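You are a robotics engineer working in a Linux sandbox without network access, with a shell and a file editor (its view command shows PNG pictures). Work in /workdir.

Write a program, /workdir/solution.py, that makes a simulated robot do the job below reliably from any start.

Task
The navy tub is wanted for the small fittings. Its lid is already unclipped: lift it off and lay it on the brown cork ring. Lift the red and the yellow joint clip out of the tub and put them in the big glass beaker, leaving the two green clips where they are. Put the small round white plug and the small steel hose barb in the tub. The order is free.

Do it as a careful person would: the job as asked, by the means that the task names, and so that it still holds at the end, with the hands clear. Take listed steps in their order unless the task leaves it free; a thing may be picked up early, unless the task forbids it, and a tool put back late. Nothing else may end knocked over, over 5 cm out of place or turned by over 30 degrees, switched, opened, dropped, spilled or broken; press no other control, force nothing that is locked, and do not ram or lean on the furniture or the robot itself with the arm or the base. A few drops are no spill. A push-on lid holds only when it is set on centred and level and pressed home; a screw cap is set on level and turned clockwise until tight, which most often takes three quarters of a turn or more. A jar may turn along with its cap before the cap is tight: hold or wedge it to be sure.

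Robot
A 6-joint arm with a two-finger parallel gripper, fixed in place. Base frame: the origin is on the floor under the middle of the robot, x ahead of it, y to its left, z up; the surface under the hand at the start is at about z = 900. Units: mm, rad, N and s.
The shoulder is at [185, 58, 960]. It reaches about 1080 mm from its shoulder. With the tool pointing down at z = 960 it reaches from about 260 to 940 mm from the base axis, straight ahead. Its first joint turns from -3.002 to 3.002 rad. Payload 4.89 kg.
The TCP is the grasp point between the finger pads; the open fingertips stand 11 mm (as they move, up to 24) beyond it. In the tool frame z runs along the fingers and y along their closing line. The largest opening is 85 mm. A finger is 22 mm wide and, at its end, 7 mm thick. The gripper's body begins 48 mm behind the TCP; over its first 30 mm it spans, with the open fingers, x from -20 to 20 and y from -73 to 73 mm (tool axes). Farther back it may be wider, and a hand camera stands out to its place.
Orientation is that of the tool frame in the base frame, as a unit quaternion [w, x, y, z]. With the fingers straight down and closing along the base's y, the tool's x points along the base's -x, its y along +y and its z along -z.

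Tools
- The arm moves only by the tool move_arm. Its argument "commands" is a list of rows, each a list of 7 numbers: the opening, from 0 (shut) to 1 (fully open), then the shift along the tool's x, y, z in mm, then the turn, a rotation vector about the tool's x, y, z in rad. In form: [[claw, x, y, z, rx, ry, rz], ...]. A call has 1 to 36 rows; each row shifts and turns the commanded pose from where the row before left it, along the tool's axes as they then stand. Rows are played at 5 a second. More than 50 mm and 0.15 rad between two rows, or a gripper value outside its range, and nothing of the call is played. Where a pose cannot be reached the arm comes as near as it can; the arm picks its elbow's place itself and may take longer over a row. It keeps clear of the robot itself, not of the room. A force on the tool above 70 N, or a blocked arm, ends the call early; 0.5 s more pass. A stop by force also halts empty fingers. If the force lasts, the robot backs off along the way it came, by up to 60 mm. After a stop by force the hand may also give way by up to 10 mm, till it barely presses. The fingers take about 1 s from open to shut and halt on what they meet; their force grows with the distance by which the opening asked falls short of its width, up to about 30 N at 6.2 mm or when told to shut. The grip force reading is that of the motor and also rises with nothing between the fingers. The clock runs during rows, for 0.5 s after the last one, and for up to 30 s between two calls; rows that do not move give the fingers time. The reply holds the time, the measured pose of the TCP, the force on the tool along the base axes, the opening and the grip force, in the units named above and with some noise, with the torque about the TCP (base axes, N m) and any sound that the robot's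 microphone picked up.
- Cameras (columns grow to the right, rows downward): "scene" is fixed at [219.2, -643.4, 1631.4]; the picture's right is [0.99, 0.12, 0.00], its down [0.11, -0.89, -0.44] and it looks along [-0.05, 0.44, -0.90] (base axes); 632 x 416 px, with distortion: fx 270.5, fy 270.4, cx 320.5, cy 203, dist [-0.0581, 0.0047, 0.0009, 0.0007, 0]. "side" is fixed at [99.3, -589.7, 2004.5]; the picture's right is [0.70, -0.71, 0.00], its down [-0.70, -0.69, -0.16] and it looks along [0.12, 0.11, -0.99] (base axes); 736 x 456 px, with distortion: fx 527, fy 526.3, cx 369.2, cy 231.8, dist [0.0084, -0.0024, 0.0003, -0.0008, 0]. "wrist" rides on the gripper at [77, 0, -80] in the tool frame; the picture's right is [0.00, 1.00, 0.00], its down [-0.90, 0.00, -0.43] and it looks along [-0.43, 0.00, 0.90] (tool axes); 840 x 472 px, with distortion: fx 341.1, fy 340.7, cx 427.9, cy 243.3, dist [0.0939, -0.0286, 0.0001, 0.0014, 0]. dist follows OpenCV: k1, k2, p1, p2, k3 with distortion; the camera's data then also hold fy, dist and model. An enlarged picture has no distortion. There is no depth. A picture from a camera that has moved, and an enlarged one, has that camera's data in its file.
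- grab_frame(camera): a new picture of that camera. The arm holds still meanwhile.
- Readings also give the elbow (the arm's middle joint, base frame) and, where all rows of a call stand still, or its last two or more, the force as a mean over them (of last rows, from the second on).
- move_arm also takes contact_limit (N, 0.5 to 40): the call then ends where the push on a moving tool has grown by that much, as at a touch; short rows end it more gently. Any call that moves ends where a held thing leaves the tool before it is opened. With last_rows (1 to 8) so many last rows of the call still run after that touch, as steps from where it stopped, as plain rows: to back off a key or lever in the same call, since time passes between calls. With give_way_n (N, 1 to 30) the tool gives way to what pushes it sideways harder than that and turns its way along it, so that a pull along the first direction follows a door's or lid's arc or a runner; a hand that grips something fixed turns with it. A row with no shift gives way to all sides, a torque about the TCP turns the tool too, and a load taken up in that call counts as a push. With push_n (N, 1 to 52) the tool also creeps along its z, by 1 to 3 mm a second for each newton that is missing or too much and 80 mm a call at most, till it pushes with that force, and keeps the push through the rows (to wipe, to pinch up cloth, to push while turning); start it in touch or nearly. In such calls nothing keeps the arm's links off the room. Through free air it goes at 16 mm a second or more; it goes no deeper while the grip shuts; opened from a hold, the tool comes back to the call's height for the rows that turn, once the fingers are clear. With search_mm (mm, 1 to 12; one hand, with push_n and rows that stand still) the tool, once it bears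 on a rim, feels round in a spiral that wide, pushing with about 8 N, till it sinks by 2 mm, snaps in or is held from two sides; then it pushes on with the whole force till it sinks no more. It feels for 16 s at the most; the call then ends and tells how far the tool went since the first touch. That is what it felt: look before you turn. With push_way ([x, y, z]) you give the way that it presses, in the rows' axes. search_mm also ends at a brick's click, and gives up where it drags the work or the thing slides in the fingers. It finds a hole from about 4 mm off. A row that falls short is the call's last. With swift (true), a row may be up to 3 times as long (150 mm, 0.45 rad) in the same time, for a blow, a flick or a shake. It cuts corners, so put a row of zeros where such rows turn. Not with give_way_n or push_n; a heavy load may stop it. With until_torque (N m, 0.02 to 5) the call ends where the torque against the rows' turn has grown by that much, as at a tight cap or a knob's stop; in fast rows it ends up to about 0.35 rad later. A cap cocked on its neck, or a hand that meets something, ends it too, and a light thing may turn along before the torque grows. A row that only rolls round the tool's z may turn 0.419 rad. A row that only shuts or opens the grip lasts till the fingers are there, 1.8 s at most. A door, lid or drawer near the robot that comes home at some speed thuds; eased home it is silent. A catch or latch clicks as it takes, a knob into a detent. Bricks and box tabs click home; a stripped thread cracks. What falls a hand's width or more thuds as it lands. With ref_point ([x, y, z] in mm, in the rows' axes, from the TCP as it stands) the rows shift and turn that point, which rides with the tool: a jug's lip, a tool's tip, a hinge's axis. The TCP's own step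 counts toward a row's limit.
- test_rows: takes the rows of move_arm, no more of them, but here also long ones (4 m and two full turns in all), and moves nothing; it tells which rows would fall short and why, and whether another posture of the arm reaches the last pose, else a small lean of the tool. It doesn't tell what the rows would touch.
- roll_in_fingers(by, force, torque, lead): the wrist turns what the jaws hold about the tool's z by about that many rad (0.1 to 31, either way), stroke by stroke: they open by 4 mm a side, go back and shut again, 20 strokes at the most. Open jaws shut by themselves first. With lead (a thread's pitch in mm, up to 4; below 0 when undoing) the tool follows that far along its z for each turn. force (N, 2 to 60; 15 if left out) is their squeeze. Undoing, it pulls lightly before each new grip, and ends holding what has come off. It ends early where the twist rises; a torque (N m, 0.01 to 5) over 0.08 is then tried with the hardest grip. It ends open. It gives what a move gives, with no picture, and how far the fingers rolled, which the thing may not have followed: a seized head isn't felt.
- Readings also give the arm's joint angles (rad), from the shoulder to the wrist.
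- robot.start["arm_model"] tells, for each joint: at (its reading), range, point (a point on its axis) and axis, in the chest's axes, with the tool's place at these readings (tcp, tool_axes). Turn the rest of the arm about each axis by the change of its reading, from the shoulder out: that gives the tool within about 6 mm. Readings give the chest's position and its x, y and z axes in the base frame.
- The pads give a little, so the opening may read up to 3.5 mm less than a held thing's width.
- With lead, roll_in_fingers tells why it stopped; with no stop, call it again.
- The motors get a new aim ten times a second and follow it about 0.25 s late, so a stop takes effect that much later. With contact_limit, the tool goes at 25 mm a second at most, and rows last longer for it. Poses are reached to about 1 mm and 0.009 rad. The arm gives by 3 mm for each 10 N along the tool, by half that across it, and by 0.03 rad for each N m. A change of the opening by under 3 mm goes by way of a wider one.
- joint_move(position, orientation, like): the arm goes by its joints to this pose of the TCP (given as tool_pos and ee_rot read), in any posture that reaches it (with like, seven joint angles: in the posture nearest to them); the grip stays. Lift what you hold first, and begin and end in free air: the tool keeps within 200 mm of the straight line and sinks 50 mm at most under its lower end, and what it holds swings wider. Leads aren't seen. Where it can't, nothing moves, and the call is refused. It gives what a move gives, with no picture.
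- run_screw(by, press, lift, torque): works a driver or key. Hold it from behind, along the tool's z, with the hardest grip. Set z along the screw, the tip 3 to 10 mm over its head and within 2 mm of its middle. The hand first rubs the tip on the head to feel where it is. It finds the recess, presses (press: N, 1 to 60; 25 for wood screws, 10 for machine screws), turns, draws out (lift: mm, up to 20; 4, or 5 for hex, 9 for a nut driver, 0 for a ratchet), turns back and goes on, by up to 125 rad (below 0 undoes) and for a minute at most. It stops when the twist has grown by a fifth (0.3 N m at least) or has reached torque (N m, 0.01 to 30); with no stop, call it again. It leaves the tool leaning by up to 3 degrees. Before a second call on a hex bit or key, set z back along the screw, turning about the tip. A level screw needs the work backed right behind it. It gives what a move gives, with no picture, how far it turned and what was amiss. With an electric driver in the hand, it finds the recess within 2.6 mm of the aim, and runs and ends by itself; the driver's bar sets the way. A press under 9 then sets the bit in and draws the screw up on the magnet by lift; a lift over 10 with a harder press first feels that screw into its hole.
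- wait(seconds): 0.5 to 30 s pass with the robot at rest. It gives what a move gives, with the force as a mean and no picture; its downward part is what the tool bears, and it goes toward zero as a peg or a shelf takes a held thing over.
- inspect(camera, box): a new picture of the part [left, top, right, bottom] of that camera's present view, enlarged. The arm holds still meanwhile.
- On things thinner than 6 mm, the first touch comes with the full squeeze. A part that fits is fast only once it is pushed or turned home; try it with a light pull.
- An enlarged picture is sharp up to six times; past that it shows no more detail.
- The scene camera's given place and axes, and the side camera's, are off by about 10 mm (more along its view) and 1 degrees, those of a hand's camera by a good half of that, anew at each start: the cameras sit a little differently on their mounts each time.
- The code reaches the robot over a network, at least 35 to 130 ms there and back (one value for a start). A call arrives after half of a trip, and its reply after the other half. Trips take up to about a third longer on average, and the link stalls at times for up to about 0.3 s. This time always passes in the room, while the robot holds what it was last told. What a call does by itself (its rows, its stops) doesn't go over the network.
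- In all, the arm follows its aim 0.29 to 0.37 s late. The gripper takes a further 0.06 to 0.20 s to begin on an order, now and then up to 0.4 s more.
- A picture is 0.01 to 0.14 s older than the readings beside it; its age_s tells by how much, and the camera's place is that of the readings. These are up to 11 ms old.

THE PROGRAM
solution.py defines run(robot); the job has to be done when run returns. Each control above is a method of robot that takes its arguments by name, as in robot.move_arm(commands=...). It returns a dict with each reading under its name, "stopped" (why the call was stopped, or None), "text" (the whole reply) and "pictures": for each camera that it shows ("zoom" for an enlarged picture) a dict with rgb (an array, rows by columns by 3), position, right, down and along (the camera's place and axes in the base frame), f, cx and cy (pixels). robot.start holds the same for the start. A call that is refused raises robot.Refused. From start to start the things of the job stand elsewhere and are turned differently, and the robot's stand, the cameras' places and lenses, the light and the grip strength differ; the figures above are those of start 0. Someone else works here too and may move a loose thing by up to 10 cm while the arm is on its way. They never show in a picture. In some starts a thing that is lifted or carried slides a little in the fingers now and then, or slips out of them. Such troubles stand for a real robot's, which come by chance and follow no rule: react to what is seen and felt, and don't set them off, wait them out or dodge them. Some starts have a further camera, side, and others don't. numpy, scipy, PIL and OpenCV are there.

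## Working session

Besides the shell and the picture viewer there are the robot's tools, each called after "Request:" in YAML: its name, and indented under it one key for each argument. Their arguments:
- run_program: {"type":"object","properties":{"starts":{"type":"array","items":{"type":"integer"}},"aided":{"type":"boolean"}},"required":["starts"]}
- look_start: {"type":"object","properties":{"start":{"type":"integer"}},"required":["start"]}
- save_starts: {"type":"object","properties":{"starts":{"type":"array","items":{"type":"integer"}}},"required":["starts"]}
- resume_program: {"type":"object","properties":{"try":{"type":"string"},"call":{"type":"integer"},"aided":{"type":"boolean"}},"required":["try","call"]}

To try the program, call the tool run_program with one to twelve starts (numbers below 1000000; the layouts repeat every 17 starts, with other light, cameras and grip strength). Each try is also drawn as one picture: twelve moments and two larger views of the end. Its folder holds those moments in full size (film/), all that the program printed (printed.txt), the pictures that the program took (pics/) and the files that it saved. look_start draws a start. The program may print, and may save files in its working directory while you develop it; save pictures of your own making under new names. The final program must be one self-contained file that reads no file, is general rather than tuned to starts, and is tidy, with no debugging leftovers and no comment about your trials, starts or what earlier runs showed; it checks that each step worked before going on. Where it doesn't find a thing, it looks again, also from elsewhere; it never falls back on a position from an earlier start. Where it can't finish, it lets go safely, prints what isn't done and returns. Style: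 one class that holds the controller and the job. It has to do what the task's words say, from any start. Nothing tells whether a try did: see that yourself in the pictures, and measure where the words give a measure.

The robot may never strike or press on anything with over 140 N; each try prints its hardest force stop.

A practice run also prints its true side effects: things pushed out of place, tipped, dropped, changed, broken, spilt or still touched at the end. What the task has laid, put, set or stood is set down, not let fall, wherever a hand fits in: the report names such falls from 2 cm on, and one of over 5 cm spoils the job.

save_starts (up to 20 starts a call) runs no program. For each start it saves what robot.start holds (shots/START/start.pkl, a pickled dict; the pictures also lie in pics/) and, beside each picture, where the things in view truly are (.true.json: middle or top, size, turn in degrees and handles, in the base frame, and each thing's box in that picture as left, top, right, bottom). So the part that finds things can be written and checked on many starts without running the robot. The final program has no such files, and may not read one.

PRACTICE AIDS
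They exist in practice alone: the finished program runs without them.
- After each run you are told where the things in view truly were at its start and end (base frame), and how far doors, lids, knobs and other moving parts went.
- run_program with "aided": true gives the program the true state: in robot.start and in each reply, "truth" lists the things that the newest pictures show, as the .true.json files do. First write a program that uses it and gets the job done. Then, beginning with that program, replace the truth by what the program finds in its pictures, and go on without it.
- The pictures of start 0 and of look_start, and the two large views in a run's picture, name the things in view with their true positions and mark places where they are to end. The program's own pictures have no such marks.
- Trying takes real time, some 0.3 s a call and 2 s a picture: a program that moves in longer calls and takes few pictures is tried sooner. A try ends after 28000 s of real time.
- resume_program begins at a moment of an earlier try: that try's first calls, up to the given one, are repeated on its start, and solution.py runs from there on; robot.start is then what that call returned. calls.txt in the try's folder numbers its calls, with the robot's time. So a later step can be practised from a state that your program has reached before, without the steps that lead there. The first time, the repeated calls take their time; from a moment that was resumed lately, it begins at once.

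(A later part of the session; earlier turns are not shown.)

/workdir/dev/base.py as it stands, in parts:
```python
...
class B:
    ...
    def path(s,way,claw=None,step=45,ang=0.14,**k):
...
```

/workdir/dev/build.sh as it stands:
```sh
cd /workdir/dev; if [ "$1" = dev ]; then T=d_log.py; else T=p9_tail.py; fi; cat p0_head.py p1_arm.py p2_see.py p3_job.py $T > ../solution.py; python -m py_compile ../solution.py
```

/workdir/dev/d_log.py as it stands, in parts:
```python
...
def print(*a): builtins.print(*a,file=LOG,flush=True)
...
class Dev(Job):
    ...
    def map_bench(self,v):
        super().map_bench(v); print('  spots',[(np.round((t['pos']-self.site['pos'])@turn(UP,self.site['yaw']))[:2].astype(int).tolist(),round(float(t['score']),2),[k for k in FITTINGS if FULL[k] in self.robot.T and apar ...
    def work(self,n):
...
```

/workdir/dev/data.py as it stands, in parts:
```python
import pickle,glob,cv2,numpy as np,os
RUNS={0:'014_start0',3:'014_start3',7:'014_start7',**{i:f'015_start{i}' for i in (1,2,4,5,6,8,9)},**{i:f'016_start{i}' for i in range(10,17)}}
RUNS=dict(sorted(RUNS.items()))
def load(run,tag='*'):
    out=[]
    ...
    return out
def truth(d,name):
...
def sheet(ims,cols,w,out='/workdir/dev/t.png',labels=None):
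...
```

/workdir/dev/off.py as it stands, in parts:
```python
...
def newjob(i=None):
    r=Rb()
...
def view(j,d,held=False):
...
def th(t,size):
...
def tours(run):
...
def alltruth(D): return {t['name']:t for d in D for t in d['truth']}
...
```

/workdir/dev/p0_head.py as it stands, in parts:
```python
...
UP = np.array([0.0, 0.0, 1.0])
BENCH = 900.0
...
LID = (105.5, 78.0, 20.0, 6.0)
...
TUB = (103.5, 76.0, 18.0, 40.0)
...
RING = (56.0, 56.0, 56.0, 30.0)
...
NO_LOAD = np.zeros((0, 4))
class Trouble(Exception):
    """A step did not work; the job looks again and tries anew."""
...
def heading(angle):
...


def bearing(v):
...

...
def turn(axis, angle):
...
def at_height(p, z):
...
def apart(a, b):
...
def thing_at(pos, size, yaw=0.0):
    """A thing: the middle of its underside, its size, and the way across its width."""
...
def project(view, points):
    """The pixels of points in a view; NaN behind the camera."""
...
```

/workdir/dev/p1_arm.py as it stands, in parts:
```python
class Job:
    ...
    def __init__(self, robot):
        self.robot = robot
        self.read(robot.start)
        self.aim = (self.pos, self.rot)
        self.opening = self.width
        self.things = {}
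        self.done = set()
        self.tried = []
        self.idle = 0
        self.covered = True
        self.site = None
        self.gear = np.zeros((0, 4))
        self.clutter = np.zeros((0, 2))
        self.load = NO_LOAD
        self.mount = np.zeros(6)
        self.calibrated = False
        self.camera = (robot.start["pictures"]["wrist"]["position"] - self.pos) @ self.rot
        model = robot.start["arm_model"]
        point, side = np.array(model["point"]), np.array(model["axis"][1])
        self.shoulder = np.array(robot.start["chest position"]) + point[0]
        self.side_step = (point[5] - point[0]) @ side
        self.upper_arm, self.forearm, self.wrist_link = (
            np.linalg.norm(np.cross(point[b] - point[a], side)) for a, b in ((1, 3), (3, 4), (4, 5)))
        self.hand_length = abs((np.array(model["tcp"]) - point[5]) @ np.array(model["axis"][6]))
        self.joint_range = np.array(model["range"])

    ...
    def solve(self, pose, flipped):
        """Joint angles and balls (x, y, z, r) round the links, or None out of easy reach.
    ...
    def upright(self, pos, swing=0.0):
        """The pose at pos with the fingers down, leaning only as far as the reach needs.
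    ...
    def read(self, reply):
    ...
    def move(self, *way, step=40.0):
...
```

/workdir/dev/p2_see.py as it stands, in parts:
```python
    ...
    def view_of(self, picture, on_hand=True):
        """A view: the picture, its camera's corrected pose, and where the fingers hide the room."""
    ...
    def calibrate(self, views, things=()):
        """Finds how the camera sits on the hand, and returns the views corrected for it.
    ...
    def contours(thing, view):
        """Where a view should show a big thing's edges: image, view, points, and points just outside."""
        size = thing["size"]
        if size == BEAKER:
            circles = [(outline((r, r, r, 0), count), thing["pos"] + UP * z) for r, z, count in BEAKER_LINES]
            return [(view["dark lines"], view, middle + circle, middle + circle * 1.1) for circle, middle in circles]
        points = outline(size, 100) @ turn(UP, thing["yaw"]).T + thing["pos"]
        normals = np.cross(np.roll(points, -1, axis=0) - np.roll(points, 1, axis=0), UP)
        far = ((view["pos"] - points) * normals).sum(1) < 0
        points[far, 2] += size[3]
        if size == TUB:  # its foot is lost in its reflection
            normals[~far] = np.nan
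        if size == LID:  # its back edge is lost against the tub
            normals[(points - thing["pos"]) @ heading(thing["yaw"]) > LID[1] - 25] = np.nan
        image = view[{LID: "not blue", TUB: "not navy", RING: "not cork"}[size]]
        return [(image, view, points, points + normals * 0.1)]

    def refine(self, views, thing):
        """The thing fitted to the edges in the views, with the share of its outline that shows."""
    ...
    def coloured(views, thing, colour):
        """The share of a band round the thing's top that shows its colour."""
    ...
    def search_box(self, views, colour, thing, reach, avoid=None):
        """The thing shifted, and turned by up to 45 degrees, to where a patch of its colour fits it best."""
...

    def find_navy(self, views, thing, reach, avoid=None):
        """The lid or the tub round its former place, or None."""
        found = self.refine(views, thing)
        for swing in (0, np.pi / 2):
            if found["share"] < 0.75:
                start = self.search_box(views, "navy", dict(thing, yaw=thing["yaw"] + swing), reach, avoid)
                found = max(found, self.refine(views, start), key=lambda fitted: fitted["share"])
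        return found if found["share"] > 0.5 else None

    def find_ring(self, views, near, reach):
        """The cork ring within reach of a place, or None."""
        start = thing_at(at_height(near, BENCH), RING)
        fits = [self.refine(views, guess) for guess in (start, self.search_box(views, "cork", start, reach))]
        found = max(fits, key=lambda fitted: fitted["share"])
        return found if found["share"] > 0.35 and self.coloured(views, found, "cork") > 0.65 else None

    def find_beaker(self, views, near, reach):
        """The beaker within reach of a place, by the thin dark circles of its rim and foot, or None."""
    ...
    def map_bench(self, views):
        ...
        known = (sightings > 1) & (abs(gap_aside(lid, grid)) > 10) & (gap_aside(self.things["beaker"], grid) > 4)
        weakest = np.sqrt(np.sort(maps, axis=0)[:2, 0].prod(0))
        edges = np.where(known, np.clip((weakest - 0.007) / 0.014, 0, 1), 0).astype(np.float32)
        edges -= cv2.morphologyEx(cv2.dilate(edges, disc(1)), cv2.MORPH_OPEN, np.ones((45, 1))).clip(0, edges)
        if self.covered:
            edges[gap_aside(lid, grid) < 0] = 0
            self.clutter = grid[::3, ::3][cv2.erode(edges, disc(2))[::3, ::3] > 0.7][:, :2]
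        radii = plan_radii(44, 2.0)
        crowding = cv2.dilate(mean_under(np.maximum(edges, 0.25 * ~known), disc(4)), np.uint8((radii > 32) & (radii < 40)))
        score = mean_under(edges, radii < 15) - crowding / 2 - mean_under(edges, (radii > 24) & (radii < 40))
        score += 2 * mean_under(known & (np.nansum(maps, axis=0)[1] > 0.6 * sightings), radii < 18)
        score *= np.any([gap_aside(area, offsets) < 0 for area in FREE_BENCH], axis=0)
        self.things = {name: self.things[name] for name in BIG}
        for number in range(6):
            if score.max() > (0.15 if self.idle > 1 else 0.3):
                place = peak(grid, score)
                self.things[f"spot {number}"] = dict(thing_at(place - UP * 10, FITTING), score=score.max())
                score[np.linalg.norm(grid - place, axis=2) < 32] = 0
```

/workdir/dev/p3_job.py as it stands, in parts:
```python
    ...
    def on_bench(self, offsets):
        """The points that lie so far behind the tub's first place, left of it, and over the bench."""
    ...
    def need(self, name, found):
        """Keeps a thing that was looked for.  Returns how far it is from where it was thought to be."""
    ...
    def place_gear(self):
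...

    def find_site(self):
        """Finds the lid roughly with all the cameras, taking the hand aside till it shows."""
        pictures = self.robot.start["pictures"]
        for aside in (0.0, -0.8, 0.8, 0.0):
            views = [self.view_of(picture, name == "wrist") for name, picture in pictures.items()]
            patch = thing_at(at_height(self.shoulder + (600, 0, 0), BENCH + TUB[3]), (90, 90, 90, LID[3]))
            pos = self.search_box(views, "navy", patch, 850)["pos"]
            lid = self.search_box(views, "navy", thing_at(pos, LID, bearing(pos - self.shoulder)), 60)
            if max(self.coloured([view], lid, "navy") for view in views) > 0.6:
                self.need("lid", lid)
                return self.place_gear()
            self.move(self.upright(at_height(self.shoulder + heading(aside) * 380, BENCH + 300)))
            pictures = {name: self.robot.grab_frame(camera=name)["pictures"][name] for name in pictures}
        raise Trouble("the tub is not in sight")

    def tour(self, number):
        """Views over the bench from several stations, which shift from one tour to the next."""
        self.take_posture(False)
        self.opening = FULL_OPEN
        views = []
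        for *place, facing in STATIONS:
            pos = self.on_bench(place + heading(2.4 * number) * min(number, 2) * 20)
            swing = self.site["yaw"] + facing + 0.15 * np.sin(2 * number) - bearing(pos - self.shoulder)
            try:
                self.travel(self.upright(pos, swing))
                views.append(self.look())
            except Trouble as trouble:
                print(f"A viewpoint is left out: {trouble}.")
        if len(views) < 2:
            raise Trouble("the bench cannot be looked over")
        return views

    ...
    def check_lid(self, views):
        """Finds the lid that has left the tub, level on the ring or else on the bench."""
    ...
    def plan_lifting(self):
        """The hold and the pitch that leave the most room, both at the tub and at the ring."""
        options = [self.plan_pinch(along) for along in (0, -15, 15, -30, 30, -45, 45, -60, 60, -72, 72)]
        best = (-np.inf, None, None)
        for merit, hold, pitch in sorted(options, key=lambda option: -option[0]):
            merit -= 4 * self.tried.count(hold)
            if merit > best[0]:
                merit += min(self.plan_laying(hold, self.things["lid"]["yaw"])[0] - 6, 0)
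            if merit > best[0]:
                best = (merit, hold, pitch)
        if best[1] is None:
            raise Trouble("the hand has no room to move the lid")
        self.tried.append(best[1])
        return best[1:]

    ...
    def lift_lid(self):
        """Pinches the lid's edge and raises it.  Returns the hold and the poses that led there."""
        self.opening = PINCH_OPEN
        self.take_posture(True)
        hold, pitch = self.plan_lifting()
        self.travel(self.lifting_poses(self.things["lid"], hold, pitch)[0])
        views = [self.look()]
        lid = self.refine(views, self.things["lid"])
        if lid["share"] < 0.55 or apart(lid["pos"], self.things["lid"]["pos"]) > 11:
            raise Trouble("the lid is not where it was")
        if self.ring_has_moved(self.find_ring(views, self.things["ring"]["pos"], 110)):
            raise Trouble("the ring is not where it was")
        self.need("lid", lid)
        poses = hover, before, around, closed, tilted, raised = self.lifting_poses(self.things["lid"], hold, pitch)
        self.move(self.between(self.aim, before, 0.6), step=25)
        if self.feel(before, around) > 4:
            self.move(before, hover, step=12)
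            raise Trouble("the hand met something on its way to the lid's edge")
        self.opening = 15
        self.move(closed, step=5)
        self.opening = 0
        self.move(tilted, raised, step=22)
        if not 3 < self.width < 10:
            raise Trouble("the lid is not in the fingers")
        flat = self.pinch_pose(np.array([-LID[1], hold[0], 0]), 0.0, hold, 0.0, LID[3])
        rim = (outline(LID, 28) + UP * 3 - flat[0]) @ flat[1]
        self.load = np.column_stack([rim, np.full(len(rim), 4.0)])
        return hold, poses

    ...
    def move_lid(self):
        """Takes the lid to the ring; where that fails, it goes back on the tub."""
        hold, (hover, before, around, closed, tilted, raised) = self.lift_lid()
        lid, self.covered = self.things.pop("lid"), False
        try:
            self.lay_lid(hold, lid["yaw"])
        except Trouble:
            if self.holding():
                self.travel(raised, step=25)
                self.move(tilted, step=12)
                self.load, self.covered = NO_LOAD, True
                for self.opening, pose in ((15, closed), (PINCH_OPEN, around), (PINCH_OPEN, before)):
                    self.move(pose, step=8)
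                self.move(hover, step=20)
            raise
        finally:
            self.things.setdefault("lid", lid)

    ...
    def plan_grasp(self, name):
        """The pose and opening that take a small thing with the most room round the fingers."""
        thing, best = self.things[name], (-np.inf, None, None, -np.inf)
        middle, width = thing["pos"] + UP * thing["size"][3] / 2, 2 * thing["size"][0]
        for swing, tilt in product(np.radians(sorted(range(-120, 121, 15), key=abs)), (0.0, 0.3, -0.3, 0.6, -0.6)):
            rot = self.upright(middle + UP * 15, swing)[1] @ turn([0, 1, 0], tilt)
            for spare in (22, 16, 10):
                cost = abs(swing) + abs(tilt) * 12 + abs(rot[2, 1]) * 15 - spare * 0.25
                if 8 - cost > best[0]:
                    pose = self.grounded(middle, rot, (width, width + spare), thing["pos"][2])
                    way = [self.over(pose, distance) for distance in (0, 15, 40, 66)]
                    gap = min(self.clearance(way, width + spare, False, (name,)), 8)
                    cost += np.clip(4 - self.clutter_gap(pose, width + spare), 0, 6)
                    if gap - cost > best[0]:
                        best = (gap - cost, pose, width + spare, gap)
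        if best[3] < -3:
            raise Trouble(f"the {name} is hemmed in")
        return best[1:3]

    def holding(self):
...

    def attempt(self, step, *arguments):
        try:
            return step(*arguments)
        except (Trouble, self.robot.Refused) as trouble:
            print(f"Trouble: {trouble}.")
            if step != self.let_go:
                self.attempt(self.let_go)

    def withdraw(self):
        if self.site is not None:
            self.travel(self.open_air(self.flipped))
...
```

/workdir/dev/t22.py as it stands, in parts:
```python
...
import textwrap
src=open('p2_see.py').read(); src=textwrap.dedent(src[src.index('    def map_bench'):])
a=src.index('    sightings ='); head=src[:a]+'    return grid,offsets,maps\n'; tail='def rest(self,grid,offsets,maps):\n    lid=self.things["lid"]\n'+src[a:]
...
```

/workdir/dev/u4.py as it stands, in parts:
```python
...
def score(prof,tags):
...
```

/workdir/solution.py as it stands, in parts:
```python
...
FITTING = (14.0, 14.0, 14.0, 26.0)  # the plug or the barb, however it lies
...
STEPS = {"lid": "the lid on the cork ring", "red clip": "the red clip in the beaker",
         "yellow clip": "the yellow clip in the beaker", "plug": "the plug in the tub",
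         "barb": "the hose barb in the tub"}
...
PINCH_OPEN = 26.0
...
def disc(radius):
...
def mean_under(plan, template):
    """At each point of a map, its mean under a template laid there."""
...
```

View /workdir/dev/t.png

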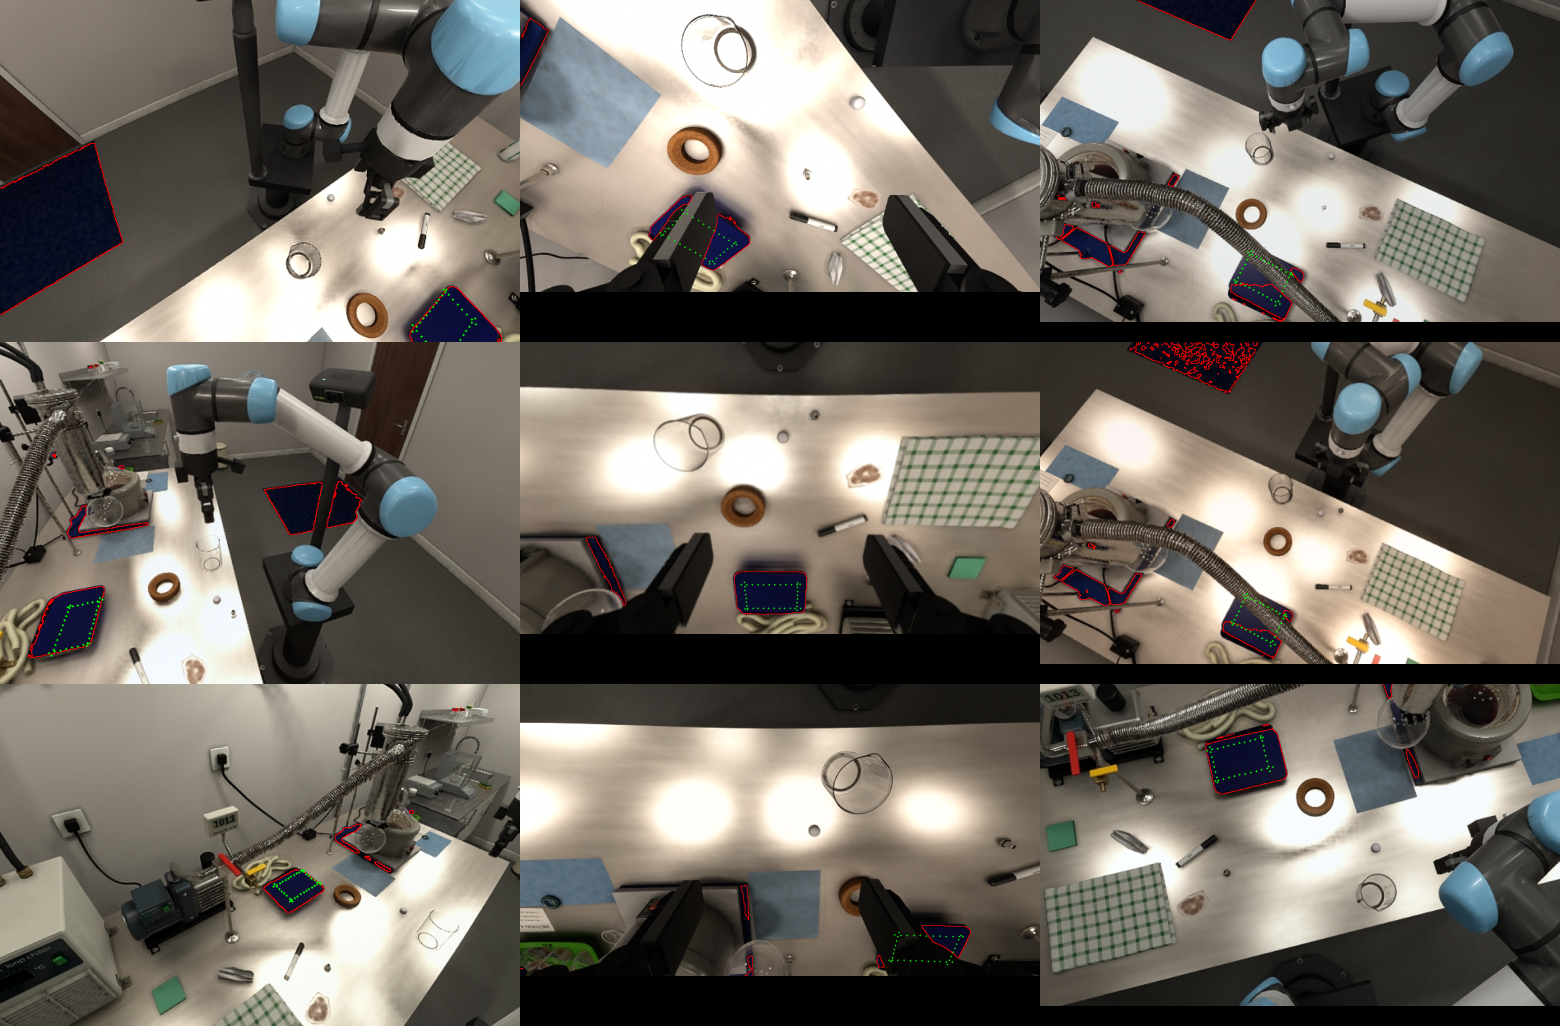

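```bash
cd /workdir/dev && python - <<'EOF'
s=open('p3_job.py').read()
a=s.index('    def find_site(self):'); b=s.index('    def tour(self')
new='''    def find_site(self):
        """Finds the lid roughly with all the cameras, taking the hand round the robot till it shows."""
        if self.solve((self.pos + UP * 30, self.rot), False) is None:  # too near the robot's mast to swing away
            self.move((at_height(self.pos, BENCH + 250), self.rot))
        for aside in (0.0, -0.8, 0.5, -0.4):
            views = [self.view_of(self.robot.grab_frame(camera=name)["pictures"][name], name == "wrist")
                     for name in self.robot.start["pictures"]]
            patch = thing_at(at_height(self.shoulder + (600, 0, 0), BENCH + TUB[3]), (90, 90, 90, LID[3]))
            pos = self.search_box(views, "navy", patch, 850)["pos"]
            lid = self.search_box(views, "navy", thing_at(pos, LID, bearing(pos - self.shoulder)), 60)
            if max(self.coloured([view], lid, "navy") for view in views) > 0.6:
                self.need("lid", lid)
                return self.place_gear()
            arc = np.linspace(bearing(self.pos - self.shoulder), aside, 4)[1:]
            self.move(*(self.upright(at_height(self.shoulder + heading(angle) * 420, BENCH + 270)) for angle in arc))
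        raise Trouble("the tub is not in sight")

'''
s=s[:a]+new+s[b:]
open('p3_job.py','w').write(s)
s=open('p2_see.py').read()
s=s.replace('''        if size == TUB:  # its foot''','''        if size == RING:  # its edges are bevelled
            points += (thing["pos"] + UP * size[3] / 2 - points) * np.where(far, 0.07, 0.03)[:, None]
        if size == TUB:  # its foot''')
open('p2_see.py','w').write(s)
EOF
grep -l 'lay_lid.*held thing\|lift_lid.*held thing\|lid is not in the fingers' ../runs/*/log.txt; grep -h 'held thing left' ../runs/*/log.txt | grep STOP | sed "s/.*\(\['[a-z_]*', '[a-z_]*'\]\).*/\1/" | sort | uniq -c; grep -h 'not in the fingers' ../runs/*/log.txt | sort | uniq -c; ls ../runs/*/log.txt | wc -l
cat > u8.py <<'EOF'
from off import *
runs=[os.path.basename(r) for r in sorted(glob.glob('/workdir/runs/02[01]_*'))]
for r in runs:
    out=[]
    for d in load(r,'lay_lid')[:2]:
        t=truth(d,'cork'); j=newjob(); j.mount=d['mount']; j.things=d['things']; j.pos,j.rot,j.width,j.load=d['pos'],d['rot'],d['width'],d['load']; v=j.view_of(d['pic'])
        f=j.refine([v],d['things']['ring']); out.append((round(f['share'],2),t and round(apart(f['pos'],t[0]['centre']),1)))
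    T=tours(r)[0]; j=newjob(); V=[view(j,d) for d in T]; j.site=T[0]['site']; j.things['lid']=T[0]['things']['lid']; front=j.on_bench((-350,-130,0))
    V=j.calibrate(V); V=j.calibrate(V,(j.search_box(V,'navy',j.things['lid'],150),j.search_box(V,'cork',thing_at(front,RING),480)))
    A=alltruth(T); ring=j.find_ring(V,front,480); lid=j.find_navy(V,j.things['lid'],150); bk=j.find_beaker(V,front,480)
    print(r,out,'tour ring',round(ring['share'],2),round(apart(ring['pos'],A['cork ring']['centre']),1),'lid',round(apart(lid['pos'],A['navy tub lid']['centre']),1),'beaker',round(apart(bk['pos'],A['big beaker']['centre']),1),flush=True)
EOF
python u8.py
```

```text
      1   STOP t 153.3 stopped in row 15: the held thing left the tool; the commanded pose is now the measured one [ 464. -579.  993.]
      1   STOP t 172.8 stopped in row 10: the held thing left the tool; the commanded pose is now the measured one [ 512. -616.  992.]
      1   STOP t 27.1 stopped in row 7: the held thing left the tool; the commanded pose is now the measured one [ 514. -582.  958.]
      1   STOP t 27.1 stopped in row 7: the held thing left the tool; the commanded pose is now the measured one [ 538. -559.  957.]
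      1   STOP t 27.5 stopped in row 7: the held thing left the tool; the commanded pose is now the measured one [ 591. -505.  956.]
      1   STOP t 28.7 stopped in row 1: the held thing left the tool; the commanded pose is now the measured one [ 537. -558.  954.]
      1   STOP t 30.5 stopped in row 7: the held thing left the tool; the commanded pose is now the measured one [ 479. -543.  956.]
      1   STOP t 74.0 stopped in row 18: the held thing left the tool; the commanded pose is now the measured one [ 155. -529. 1082.]
      1 ['carry', 'put_in_tub']
      1 ['let_go', 'holding']
      1 ['pick', 'pick']
      5 ['put_in_beaker', 'travel']
      1 ['put_in_tub', 'set_down']
      7 ['put_in_tub', 'travel']
      1     raise Trouble(f"the {name} is not in the fingers")
      1   RETRY plug the plug is not in the fingers t 130.5 [ 276. -334.  993.] 0.1
      1 <run_path>.Trouble: the yellow clip is not in the fingers
      1 TROUBLE the yellow clip is not in the fingers t 96.3 [ 576.2 -633.6  991.1] 0.1
      3 Trouble: the barb is not in the fingers.
      1 Trouble: the red clip is not in the fingers.
      1 Trouble: the yellow clip is not in the fingers.
59
020_start23 [(0.85, 1.9), (0.85, 2.5)] tour ring 0.62 1.1 lid 2.2 beaker 1.7
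020_start27 [(0.98, 0.6), (0.8, 1.0)] tour ring 0.89 0.2 lid 0.8 beaker 2.7
020_start28 [(0.98, 2.0), (0.85, 2.5)] tour ring 0.93 0.2 lid 0.8 beaker 1.3
020_start29 [(0.99, 2.3), (0.87, 3.4)] tour ring 0.97 0.7 lid 11.7 beaker 2.8
020_start30 [(0.99, 1.5), (0.88, 2.5)] tour ring 1.0 1.0 lid 0.7 beaker 1.2
020_start31 [] tour ring 0.96 1.2 lid 0.8 beaker 1.0
020_start32 [(0.79, 0.7), (0.62, 1.3)] tour ring 0.69 1.6 lid 0.7 beaker 3.0
020_start33 [(0.98, 1.3), (0.67, 2.1)] tour ring 1.0 1.2 lid 1.0 beaker 1.0
021_start34 [(0.82, 2.0), (0.85, 2.4)] tour ring 0.7 1.4 lid 0.5 beaker 1.9
021_start35 [(0.99, 2.3), (0.77, 2.6)] tour ring 0.74 0.8 lid 1.4 beaker 0.8
021_start36 [(0.95, 0.8), (0.83, 1.6)] tour ring 0.98 0.8 lid 2.0 beaker 1.8
021_start37 [(0.99, 2.6), (0.77, 1.3)] tour ring 0.94 1.7 lid 1.5 beaker 1.5
021_start38 [(1.0, 1.6), (0.91, 1.4)] tour ring 0.95 1.4 lid 1.0 beaker 1.5
021_start39 [(0.97, 1.5), (0.81, 2.1)] tour ring 0.97 0.9 lid 1.8 beaker 3.2
021_start40 [(0.86, 0.3), (0.85, 1.8)] tour ring 0.61 0.7 lid 0.9 beaker 2.5
021_start41 [(1.0, 2.4), (0.89, 3.4)] tour ring 0.96 0.4 lid 1.5 beaker 2.6
021_start46 [(0.97, 0.5), (0.75, 1.2)] tour ring 0.98 0.5 lid 1.5 beaker 2.2
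021_start47 [(0.97, 1.1), (0.84, 2.1)] tour ring 1.0 0.7 lid 10.7 beaker 1.4
021_start48 [(1.0, 2.3), (0.85, 1.8)] tour ring 0.93 1.1 lid 1.6 beaker 1.3
021_start49 [(0.75, 2.5), (0.72, 2.6)] tour ring 0.66 1.5 lid 0.0 beaker 3.2
```

```bash
cd /workdir/dev && cat > u9.py <<'EOF'
from off import *
ims=[]
for r in ('021_start47','020_start29'):
    T=tours(r)[0]; j=newjob(); V=[view(j,d) for d in T]; j.site=T[0]['site']; j.things['lid']=T[0]['things']['lid']; front=j.on_bench((-350,-130,0))
    A=alltruth(T); tl=th(A['navy tub lid'],LID); R=turn(UP,tl['yaw'])
    V=j.calibrate(V); sb=j.search_box(V,'navy',j.things['lid'],150); V=j.calibrate(V,(sb,j.search_box(V,'cork',thing_at(front,RING),480)))
    lid=j.find_navy(V,j.things['lid'],150); l2=j.refine(V,sb); l3=j.refine(V,tl)
    print(r,'site',(j.things['lid']['pos']-tl['pos'])@R,'box',(sb['pos']-tl['pos'])@R,[(np.round((l['pos']-tl['pos'])@R,1),round(l['share'],2)) for l in (lid,l2,l3)],j.mount[:3],j.mount[3:]*1000)
    for v in V[:3]:
        u,w=project(v,tl['pos']).astype(int); S=4; x0,y0=max(u-70,0),max(w-50,0)
        im=cv2.resize(np.clip(255*(v['rgb'][y0:y0+100,x0:x0+140]/255)**0.6,0,255).astype(np.uint8),None,fx=S,fy=S,interpolation=cv2.INTER_CUBIC)
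        for l,col in ((lid,(255,0,0)),(tl,(0,255,0))):
            _,_,p,o=j.contours(l,v)[0]
            for q in project(v,p[np.isfinite(o).all(1)]): cv2.circle(im,(int((q[0]-x0+.5)*S),int((q[1]-y0+.5)*S)),1,col,-1)
        ims.append(im)
sheet(ims,3,520)
EOF
python u9.py
```

```text
021_start47 site [-9.2  0.8  0. ] box [-55.2  -2.7   0. ] [(array([-10.7,   0.2,   0. ]), 0.98), (array([-53.2,  -0. ,   0. ]), 0.14), (array([0.6, 0.1, 0. ]), 0.98)] [ 2.5 -0.1 -1.4] [12.2 -0.2 -8.2]
020_start29 site [-8.9  0.1  0. ] box [-18.9   0.1   0. ] [(array([-11.6,  -1.4,   0. ]), 0.92), (array([-11.7,  -1.3,   0. ]), 0.91), (array([-4.1, -3.5,  0. ]), 0.93)] [-1.9  6.6 -4.2] [7.7 2.8 2.2]
```

View /workdir/dev/t.png

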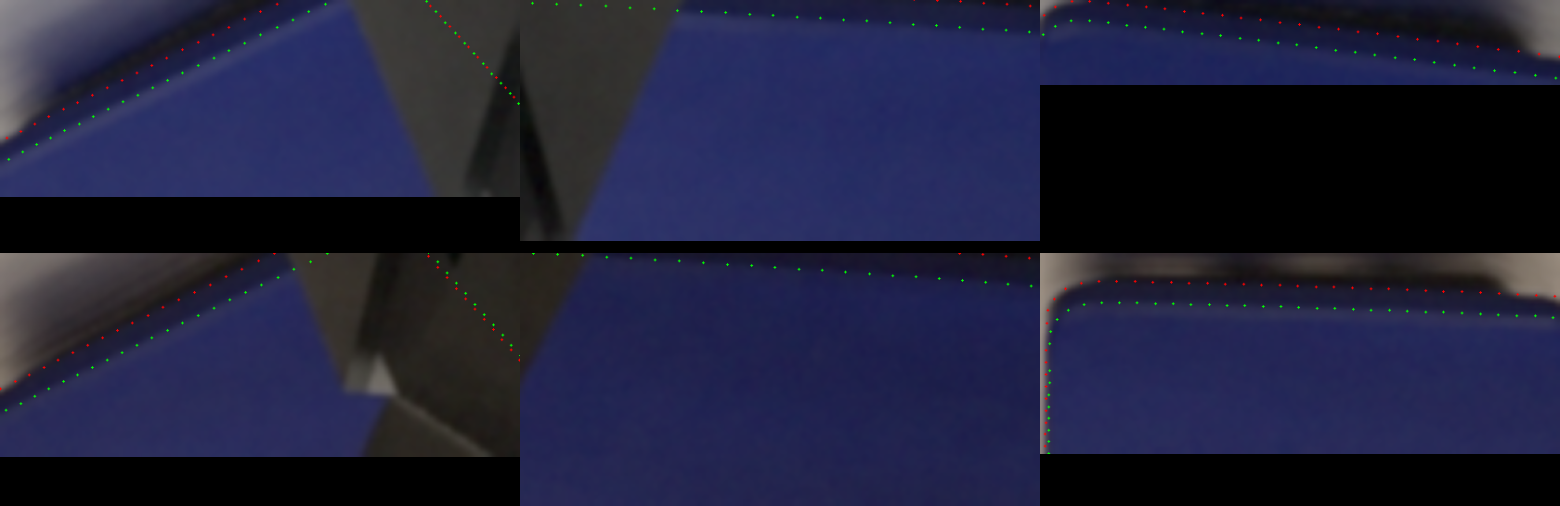

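```bash
cd /workdir/dev && grep -h 'see lid \(lift_lid\|take_stock\)' ../runs/020_start29/log.txt ../runs/021_start47/log.txt; cat > u10.py <<'EOF'
from off import *
runs=[os.path.basename(r) for r in sorted(glob.glob('/workdir/runs/02[01]_*'))]
for r in runs:
    d=load(r,'lift_lid')[0]; j=newjob(); j.mount=d['mount']; j.things=d['things']; j.pos,j.rot,j.width,j.load=d['pos'],d['rot'],d['width'],d['load']; v=j.view_of(d['pic'])
    tl=th(truth(d,'tub lid')[0],LID); out=[]
    for dn,du in ((-20,0),(-14,0),(-8,0),(0,0),(8,0),(14,0),(0,12),(0,-12)):
        g=dict(tl,pos=tl['pos']+turn(UP,tl['yaw'])@(dn,du,0)); f=j.refine([v],g); f2=j.refine([v],f)
        out.append(f"{apart(f['pos'],tl['pos']):.0f}/{f['share']:.2f}>{apart(f2['pos'],tl['pos']):.0f}")
    print(r,*out,flush=True)
EOF
python u10.py
```

```text
  see lid take_stock [850. -15. 940.] 0.91 ERR 9.2 [-9.2  0.1]
  see lid lift_lid [858. -15. 940.] 0.85 ERR 0.9 [-0.8 -0.1]
  see lid take_stock [ 556. -575.  940.] 0.98 ERR 8.7 [-8.6  1.3]
  see lid lift_lid [ 561. -581.  940.] 0.98 ERR 0.9 [-0.5  0.7]
020_start23 13/0.47>13 14/0.50>13 13/0.50>13 2/0.88>2 2/0.88>2 2/0.88>2 2/0.88>2 2/0.88>2
020_start27 21/0.53>21 12/0.55>11 2/0.82>2 3/0.82>3 3/0.82>3 3/0.82>3 3/0.82>3 3/0.82>3
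020_start28 22/0.70>22 22/0.70>22 2/1.00>2 2/1.00>2 2/1.00>2 2/1.00>2 2/1.00>2 2/1.00>2
020_start29 24/0.57>24 1/0.85>1 1/0.85>1 1/0.85>1 1/0.85>1 1/0.85>1 1/0.85>1 1/0.85>1
020_start30 18/0.45>18 8/0.60>8 3/0.90>3 3/0.90>3 3/0.90>3 3/0.90>3 3/0.90>3 3/0.90>3
020_start31 25/0.75>25 1/1.00>1 1/1.00>1 1/1.00>1 1/1.00>1 1/1.00>1 1/1.00>1 1/1.00>1
020_start32 25/0.78>25 2/1.00>2 2/1.00>2 2/1.00>2 2/1.00>2 2/1.00>2 2/1.00>2 2/1.00>2
020_start33 18/0.21>1 1/1.00>0 0/1.00>0 0/1.00>0 0/1.00>0 1/1.00>1 0/1.00>0 0/1.00>0
021_start34 27/0.86>27 1/1.00>1 1/1.00>1 1/1.00>1 1/1.00>1 1/1.00>1 1/1.00>1 1/1.00>1
021_start35 21/0.62>21 21/0.62>21 4/0.80>4 4/0.80>4 3/0.80>3 4/0.80>4 4/0.80>4 3/0.80>3
021_start36 18/0.47>10 10/0.60>10 2/0.93>2 2/0.93>2 2/0.93>2 2/0.93>2 2/0.93>2 2/0.93>2
021_start37 25/0.47>24 6/0.80>5 5/0.82>5 6/0.80>5 6/0.80>6 5/0.80>5 5/0.82>5 5/0.82>5
021_start38 19/0.55>19 10/0.60>10 5/0.90>5 5/0.90>5 5/0.90>5 5/0.90>5 5/0.90>5 5/0.90>5
021_start39 24/0.70>24 24/0.70>24 1/1.00>1 1/1.00>1 1/1.00>1 1/1.00>1 1/1.00>1 1/1.00>1
021_start40 15/0.69>14 14/0.69>14 2/1.00>2 2/1.00>2 2/1.00>2 2/1.00>2 2/1.00>2 2/1.00>2
021_start41 21/0.70>21 21/0.70>21 2/1.00>2 2/1.00>2 2/1.00>2 2/1.00>2 2/1.00>2 2/1.00>2
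021_start46 23/0.45>23 17/0.40>13 2/0.75>2 2/0.75>2 2/0.75>2 2/0.75>2 2/0.75>2 2/0.75>2
021_start47 21/0.42>21 1/0.97>1 1/0.97>1 1/0.97>1 1/0.97>1 1/0.97>1 1/0.97>1 1/0.97>1
021_start48 25/0.75>25 3/1.00>3 3/1.00>3 3/1.00>3 3/1.00>3 3/1.00>3 3/1.00>3 3/1.00>3
021_start49 25/0.35>25 25/0.38>25 2/0.97>2 2/0.97>2 2/0.97>2 2/0.97>2 2/0.97>2 2/0.97>2
```

```bash
cd /workdir/dev && python - <<'EOF'
s=open('p2_see.py').read()
a=s.index('    def find_navy(self'); b=s.index('    def find_ring(self')
new='''    def settle(self, views, thing):
        """Fits the lid or the tub.  Shading before its front can pass for its edge, so a farther fit is preferred."""
        back = heading(thing["yaw"])
        fits = [self.refine(views, dict(thing, pos=thing["pos"] + back * shift)) for shift in (0, 14)]
        return max(fits, key=lambda fitted: fitted["share"] + 0.005 * fitted["pos"] @ back)

    def find_navy(self, views, thing, reach, avoid=None):
        """The lid or the tub round its former place, or None."""
        found = self.settle(views, thing)
        for swing in (0, np.pi / 2):
            if found["share"] < 0.75:
                start = self.search_box(views, "navy", dict(thing, yaw=thing["yaw"] + swing), reach, avoid)
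                found = max(found, self.settle(views, start), key=lambda fitted: fitted["share"])
        return found if found["share"] > 0.5 else None

'''
s=s[:a]+new+s[b:]
open('p2_see.py','w').write(s)
EOF
cat > u11.py <<'EOF'
from off import *
runs=[os.path.basename(r) for r in sorted(glob.glob('/workdir/runs/02[01]_*')+glob.glob('/workdir/runs/018_*'))][int(sys.argv[1])::2]
for r in runs:
    out=[]
    TT=tours(r); T=TT[0]; A=alltruth(T)
    for mode in 'AB':
        j=newjob(); V=[view(j,d) for d in T]; j.site=T[0]['site']; j.things['lid']=T[0]['things']['lid']; front=j.on_bench((-350,-130,0))
        V=j.calibrate(V); ring=j.search_box(V,'cork',thing_at(front,RING),480)
        if mode=='A': lid=j.search_box(V,'navy',j.things['lid'],150)
        else: lid=j.find_navy(V,j.things['lid'],150); out.append(lid and round(lid['share'],2)); lid=lid or j.search_box(V,'navy',j.things['lid'],150)
        V=j.calibrate(V,(lid,ring))
        ring=j.find_ring(V,front,480); lid=j.find_navy(V,j.things['lid'],150); bk=j.find_beaker(V,front,480)
        out.append([round(apart(a['pos'],A[n]['centre']),1) for a,n in ((ring,'cork ring'),(lid,'navy tub lid'),(bk,'big beaker'))])
    d=load(r,'lift_lid')[0]; j.things=d['things']; j.pos,j.rot,j.width,j.load=d['pos'],d['rot'],d['width'],d['load']; v=j.view_of(d['pic'])
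    tl=th(truth(d,'tub lid')[0],LID)
    for dn in (-14,-8,0,8):
        f=j.settle([v],dict(tl,pos=tl['pos']+heading(tl['yaw'])*dn)); out.append(f"{apart(f['pos'],tl['pos']):.0f}/{f['share']:.2f}")
    T=TT[-1]; A=alltruth(T)
    if 'navy tub lid' in A and A['navy tub lid']['centre'][2]<940:
        j.things=dict(T[0]['things']); V=[view(j,d) for d in T]; j.covered=False; j.load=NO_LOAD; j.check_lid(V); out.append(('laid',round(apart(j.things['lid']['pos'],A['navy tub lid']['centre']),1)))
    print(r,*out,flush=True)
EOF
(python u11.py 0 > a.txt & python u11.py 1 > b.txt; wait); sort a.txt b.txt
```

```text
018_start17 [0.5, 1.1, 1.6] 0.95 [0.5, 1.0, 1.6] 1/1.00 1/1.00 1/1.00 1/1.00 ('laid', 6.1)
018_start18 [0.3, 1.2, 1.4] 0.94 [0.2, 1.1, 1.3] 3/0.82 3/0.82 3/0.82 3/0.82 ('laid', 5.9)
018_start19 [0.4, 0.8, 2.0] 1.0 [0.4, 0.8, 2.0] 4/0.90 4/0.90 4/0.90 4/0.90 ('laid', 1.5)
018_start20 [0.4, 1.0, 1.2] 0.98 [0.4, 0.9, 1.1] 3/0.85 3/0.85 3/0.85 3/0.85 ('laid', 1.9)
018_start21 [0.1, 0.8, 2.1] 1.0 [0.1, 0.8, 2.1] 4/0.93 4/0.93 4/0.93 4/0.93 ('laid', 4.2)
018_start22 [0.2, 1.3, 2.2] 0.98 [0.3, 1.3, 2.2] 2/1.00 2/1.00 2/1.00 2/1.00 ('laid', 2.2)
018_start23 [1.1, 2.3, 1.7] 1.0 [1.0, 2.2, 1.7] 2/0.88 2/0.88 2/0.88 2/0.88
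018_start24 [1.1, 2.1, 3.0] 1.0 [1.1, 2.0, 3.1] 1/0.72 1/0.72 1/0.72 1/0.72 ('laid', 2.5)
020_start23 [1.1, 2.3, 1.7] 1.0 [1.1, 2.3, 1.9] 2/0.88 2/0.88 2/0.88 2/0.88 ('laid', 5.9)
020_start27 [0.2, 0.8, 2.7] 1.0 [0.3, 0.9, 2.7] 3/0.82 3/0.82 3/0.82 3/0.82 ('laid', 5.8)
020_start28 [0.2, 0.8, 1.3] 1.0 [0.4, 1.0, 1.4] 2/1.00 2/1.00 2/1.00 2/1.00 ('laid', 6.3)
020_start29 [0.7, 1.3, 2.8] 0.97 [0.6, 1.1, 2.8] 1/0.85 1/0.85 1/0.85 1/0.85 ('laid', 2.4)
020_start30 [1.0, 0.7, 1.2] 0.99 [1.0, 0.7, 1.1] 5/0.88 5/0.90 5/0.88 5/0.90 ('laid', 3.3)
020_start31 [1.2, 0.9, 1.0] 0.97 [1.1, 0.8, 1.0] 1/1.00 1/1.00 1/1.00 1/1.00
020_start32 [1.6, 0.7, 3.0] 0.99 [1.6, 0.6, 3.0] 2/1.00 2/1.00 2/1.00 2/1.00 ('laid', 7.2)
020_start33 [1.2, 1.4, 1.0] 0.97 [1.2, 1.4, 1.0] 2/0.95 2/0.95 2/0.95 2/0.95 ('laid', 2.6)
021_start34 [1.4, 0.5, 1.9] 1.0 [1.4, 0.6, 1.9] 1/1.00 1/1.00 1/1.00 1/1.00 ('laid', 1.5)
021_start35 [0.8, 1.5, 0.8] 0.95 [0.6, 1.4, 0.8] 4/0.80 4/0.80 4/0.80 4/0.80 ('laid', 6.6)
021_start36 [0.8, 2.0, 1.8] 0.98 [0.9, 2.0, 1.8] 2/0.93 2/0.93 2/0.93 2/0.93 ('laid', 4.1)
021_start37 [1.7, 1.5, 1.5] 0.96 [1.8, 1.6, 1.5] 5/0.82 5/0.82 5/0.82 5/0.82 ('laid', 5.0)
021_start38 [1.4, 1.0, 1.5] 0.99 [1.5, 1.1, 1.6] 6/0.90 6/0.90 6/0.90 6/0.90 ('laid', 4.7)
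021_start39 [0.9, 1.8, 3.2] 0.99 [1.0, 1.9, 3.2] 1/1.00 1/1.00 1/1.00 1/1.00 ('laid', 2.4)
021_start40 [0.7, 0.9, 2.5] 0.98 [0.6, 1.0, 2.5] 2/1.00 2/1.00 2/1.00 2/1.00 ('laid', 8.2)
021_start41 [0.4, 1.4, 2.6] 1.0 [0.4, 1.4, 2.7] 2/1.00 2/1.00 2/1.00 2/1.00 ('laid', 1.9)
021_start46 [0.5, 1.5, 2.2] 0.97 [0.4, 1.3, 2.2] 3/0.75 3/0.75 3/0.75 3/0.75 ('laid', 1.1)
021_start47 [0.7, 0.6, 1.4] 0.98 [0.7, 0.5, 1.4] 3/0.95 3/0.95 3/0.95 3/0.95 ('laid', 7.1)
021_start48 [1.1, 1.6, 1.3] 0.99 [1.1, 1.6, 1.3] 3/1.00 3/1.00 3/1.00 3/1.00 ('laid', 3.0)
021_start49 [1.5, 0.0, 3.2] 1.0 [1.4, 0.2, 3.3] 2/0.97 2/0.97 2/1.00 2/0.97 ('laid', 7.1)
```

```bash
cd /workdir/dev && python - <<'EOF'
def sub(path,*pairs):
    s=open(path).read()
    for a,b in pairs:
        assert s.count(a)==1,(path,a,s.count(a))
        s=s.replace(a,b)
    open(path,'w').write(s)
sub('p3_job.py',
('''        lid = self.refine(views, self.things["lid"])
        if lid["share"] < 0.55 or apart(lid["pos"], self.things["lid"]["pos"]) > 11:
            raise Trouble("the lid is not where it was")
''','''        former = self.things["lid"]
        lid = self.settle(views, former)
        if lid["share"] < 0.55 or apart(lid["pos"], former["pos"]) > 11:
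            raise Trouble("the lid is not where it was")
'''),
('''        self.need("lid", lid)
        poses = hover,''','''        self.need("lid", dict(former, pos=(former["pos"] + lid["pos"]) / 2))
        poses = hover,'''),
('merit -= 4 * self.tried.count(hold)','merit -= 4 * self.tried["lid"].count(hold)'),
('self.tried.append(best[1])','self.tried["lid"].append(best[1])'),
('''        """The hold and the pitch that leave the most room, both at the tub and at the ring."""''',
 '''        """The hold and the pitch that leave the most room at the tub and at the ring; untried holds come first."""'''),
('''                for self.opening, pose in ((15, closed), (PINCH_OPEN, around), (PINCH_OPEN, before)):
                    self.move(pose, step=8)
''','''                self.opening = 15
                self.move(closed, step=8)
                self.opening = PINCH_OPEN
                self.move(around, step=8)
                self.move(before, step=8)
'''),
('''        """The pose and opening that take a small thing with the most room round the fingers."""
        thing, best = self.things[name], (-np.inf, None, None, -np.inf)
''','''        """The pose and opening that take a small thing with the most room; untried sides come first."""
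        thing, best = self.things[name], (-np.inf, None, None, None)
'''),
('''            for spare in (22, 16, 10):
                cost = abs(swing) + abs(tilt) * 12 + abs(rot[2, 1]) * 15 - spare * 0.25
''','''            repeats = sum(abs(swing - former) < 0.4 for former in self.tried[name])
            for spare in (22, 16, 10):
                cost = abs(swing) + abs(tilt) * 12 + abs(rot[2, 1]) * 15 - spare * 0.25 + repeats
'''),
('''                    if gap - cost > best[0]:
                        best = (gap - cost, pose, width + spare, gap)
        if best[3] < -3:
            raise Trouble(f"the {name} is hemmed in")
        return best[1:3]
''','''                    if gap > -3 and gap - cost > best[0]:
                        best = (gap - cost, pose, width + spare, swing)
        if best[1] is None:
            raise Trouble(f"the {name} is hemmed in")
        self.tried[name].append(best[3])
        return best[1:3]
'''),
('''    def attempt(self, step, *arguments):
        try:
            return step(*arguments)
        except (Trouble, self.robot.Refused) as trouble:
            print(f"Trouble: {trouble}.")
            if step != self.let_go:
                self.attempt(self.let_go)
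''','''    def attempt(self, step, *arguments):
        """Runs a step.  If it fails, or a fit breaks down on a poor picture, the hand is freed."""
        try:
            return step(*arguments)
        except (Trouble, self.robot.Refused, ValueError, ArithmeticError) as trouble:
            print(f"Trouble: {trouble}.")
        if step != self.let_go:
            self.attempt(self.let_go)
        return None
'''))
sub('p1_arm.py',('self.tried = []','self.tried = {name: [] for name in STEPS}'))
sub('p2_see.py',
('dict(thing_at(place - UP * 10, FITTING), score=score.max())','thing_at(place - UP * 10, FITTING)'),
('''        crowding = cv2.dilate(mean_under(np.maximum(edges, 0.25 * ~known), disc(4)), np.uint8((radii > 32) & (radii < 40)))
''','''        crowding = mean_under(np.maximum(edges, 0.25 * ~known), disc(4))
        crowding = cv2.dilate(crowding, np.uint8((radii > 32) & (radii < 40)))
'''))
sub('d_log.py',("round(float(t['score']),2),[k for","[k for"))
EOF
bash build.sh && awk 'length>120{print FILENAME": "FNR": "length}' ../solution.py; python -m pyflakes ../solution.py 2>&1 | head; python - <<'EOF'
import re
s=open('/workdir/solution.py').read()
for n in re.findall(r'def (\w+)',s)+re.findall(r'^([A-Z_]+)\b.*=',s,re.M):
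    if len(re.findall(r'\b'+n+r'\b',s))<2: print('unused',n)
print(len(s.splitlines()))
EOF
python u3.py 0 17 | cut -c1-130; bash build.sh dev
```

```text
python3.13: No module named pyflakes
unused unit
unused __init__
unused run
1325
0 0 FAIL the lid is not where it was {'ring': [-180, 40], 'beaker': [-428, -412]} ([-15.0, 0.42, 1.0], -1.9, 0) [145, 68]  1s
1 1 FAIL the lid is not where it was {'ring': [-205, 55], 'beaker': [-380, -244]} ([-72.0, 0.0, 1.0], -2.6, 0) [142, 67]  1s
2 2 FAIL the lid is not where it was {'ring': [-268, -22], 'beaker': [-470, -165]} ([0.0, -0.42, 1.0], 15.1, -15) [150, 66]  1s
3 3 FAIL the lid is not where it was {'ring': [-199, -145], 'beaker': [-421, -205]} ([0.0, -0.21, 1.0], 15.1, -15) [142, 67]  1s
4 4 FAIL the lid is not where it was {'ring': [-230, -29], 'beaker': [-452, -213]} ([15.0, -0.42, 1.0], 15.9, 0) [142, 66]  0s
5 5 FAIL the lid is not where it was {'ring': [-305, -60], 'beaker': [-343, -330]} ([0.0, -0.21, 1.0], 15.9, 0) [145, 67]  0s
6 6 FAIL the lid is not where it was {'ring': [-159, 14], 'beaker': [-318, -134]} ([72.0, -0.42, 1.0], 4.1, 0) [157, 66]  1s
7 7 FAIL the lid is not where it was {'ring': [-358, -56], 'beaker': [-479, -386]} ([0.0, -0.0, 1.0], 8.5, -70) [142, 68]  0s
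8 8 FAIL the lid is not where it was {'ring': [-224, -162], 'beaker': [-450, -263]} ([0.0, -0.0, 1.0], 14.1, -25) [142, 68]  0s
9 9 FAIL the lid is not where it was {'ring': [-395, 91], 'beaker': [-336, -386]} ([0.0, -0.0, 1.0], 15.4, -10) [165, 68]  0s
10 10 FAIL the lid is not where it was {'ring': [-215, -59], 'beaker': [-515, -236]} ([0.0, -0.42, 1.0], 15.9, 0) [149, 66]  0s
11 11 FAIL the lid is not where it was {'ring': [-197, -141], 'beaker': [-356, -317]} ([0.0, -0.0, 1.0], 15.9, 0) [142, 68]  0s
12 12 FAIL the lid is not where it was {'ring': [-302, -52], 'beaker': [-486, -115]} ([30.0, -0.21, 1.0], 14.3, -30) [158, 67]  1s
13 13 FAIL the lid is not where it was {'ring': [-243, -22], 'beaker': [-389, -294]} ([15.0, -0.42, 1.0], 11.1, -35) [141, 66]  0s
14 14 FAIL the lid is not where it was {'ring': [-176, -161], 'beaker': [-491, -225]} ([0.0, -0.0, 1.0], 13.0, -55) [147, 68]  1s
15 15 FAIL the lid is not where it was {'ring': [-170, -7], 'beaker': [-337, -406]} ([72.0, -0.21, 1.0], 12.5, 0) [170, 67]  1s
16 16 FAIL the lid is not where it was {'ring': [-238, -17], 'beaker': [-347, -397]} ([30.0, -0.42, 1.0], 9.1, -40) [162, 66]  1s
```

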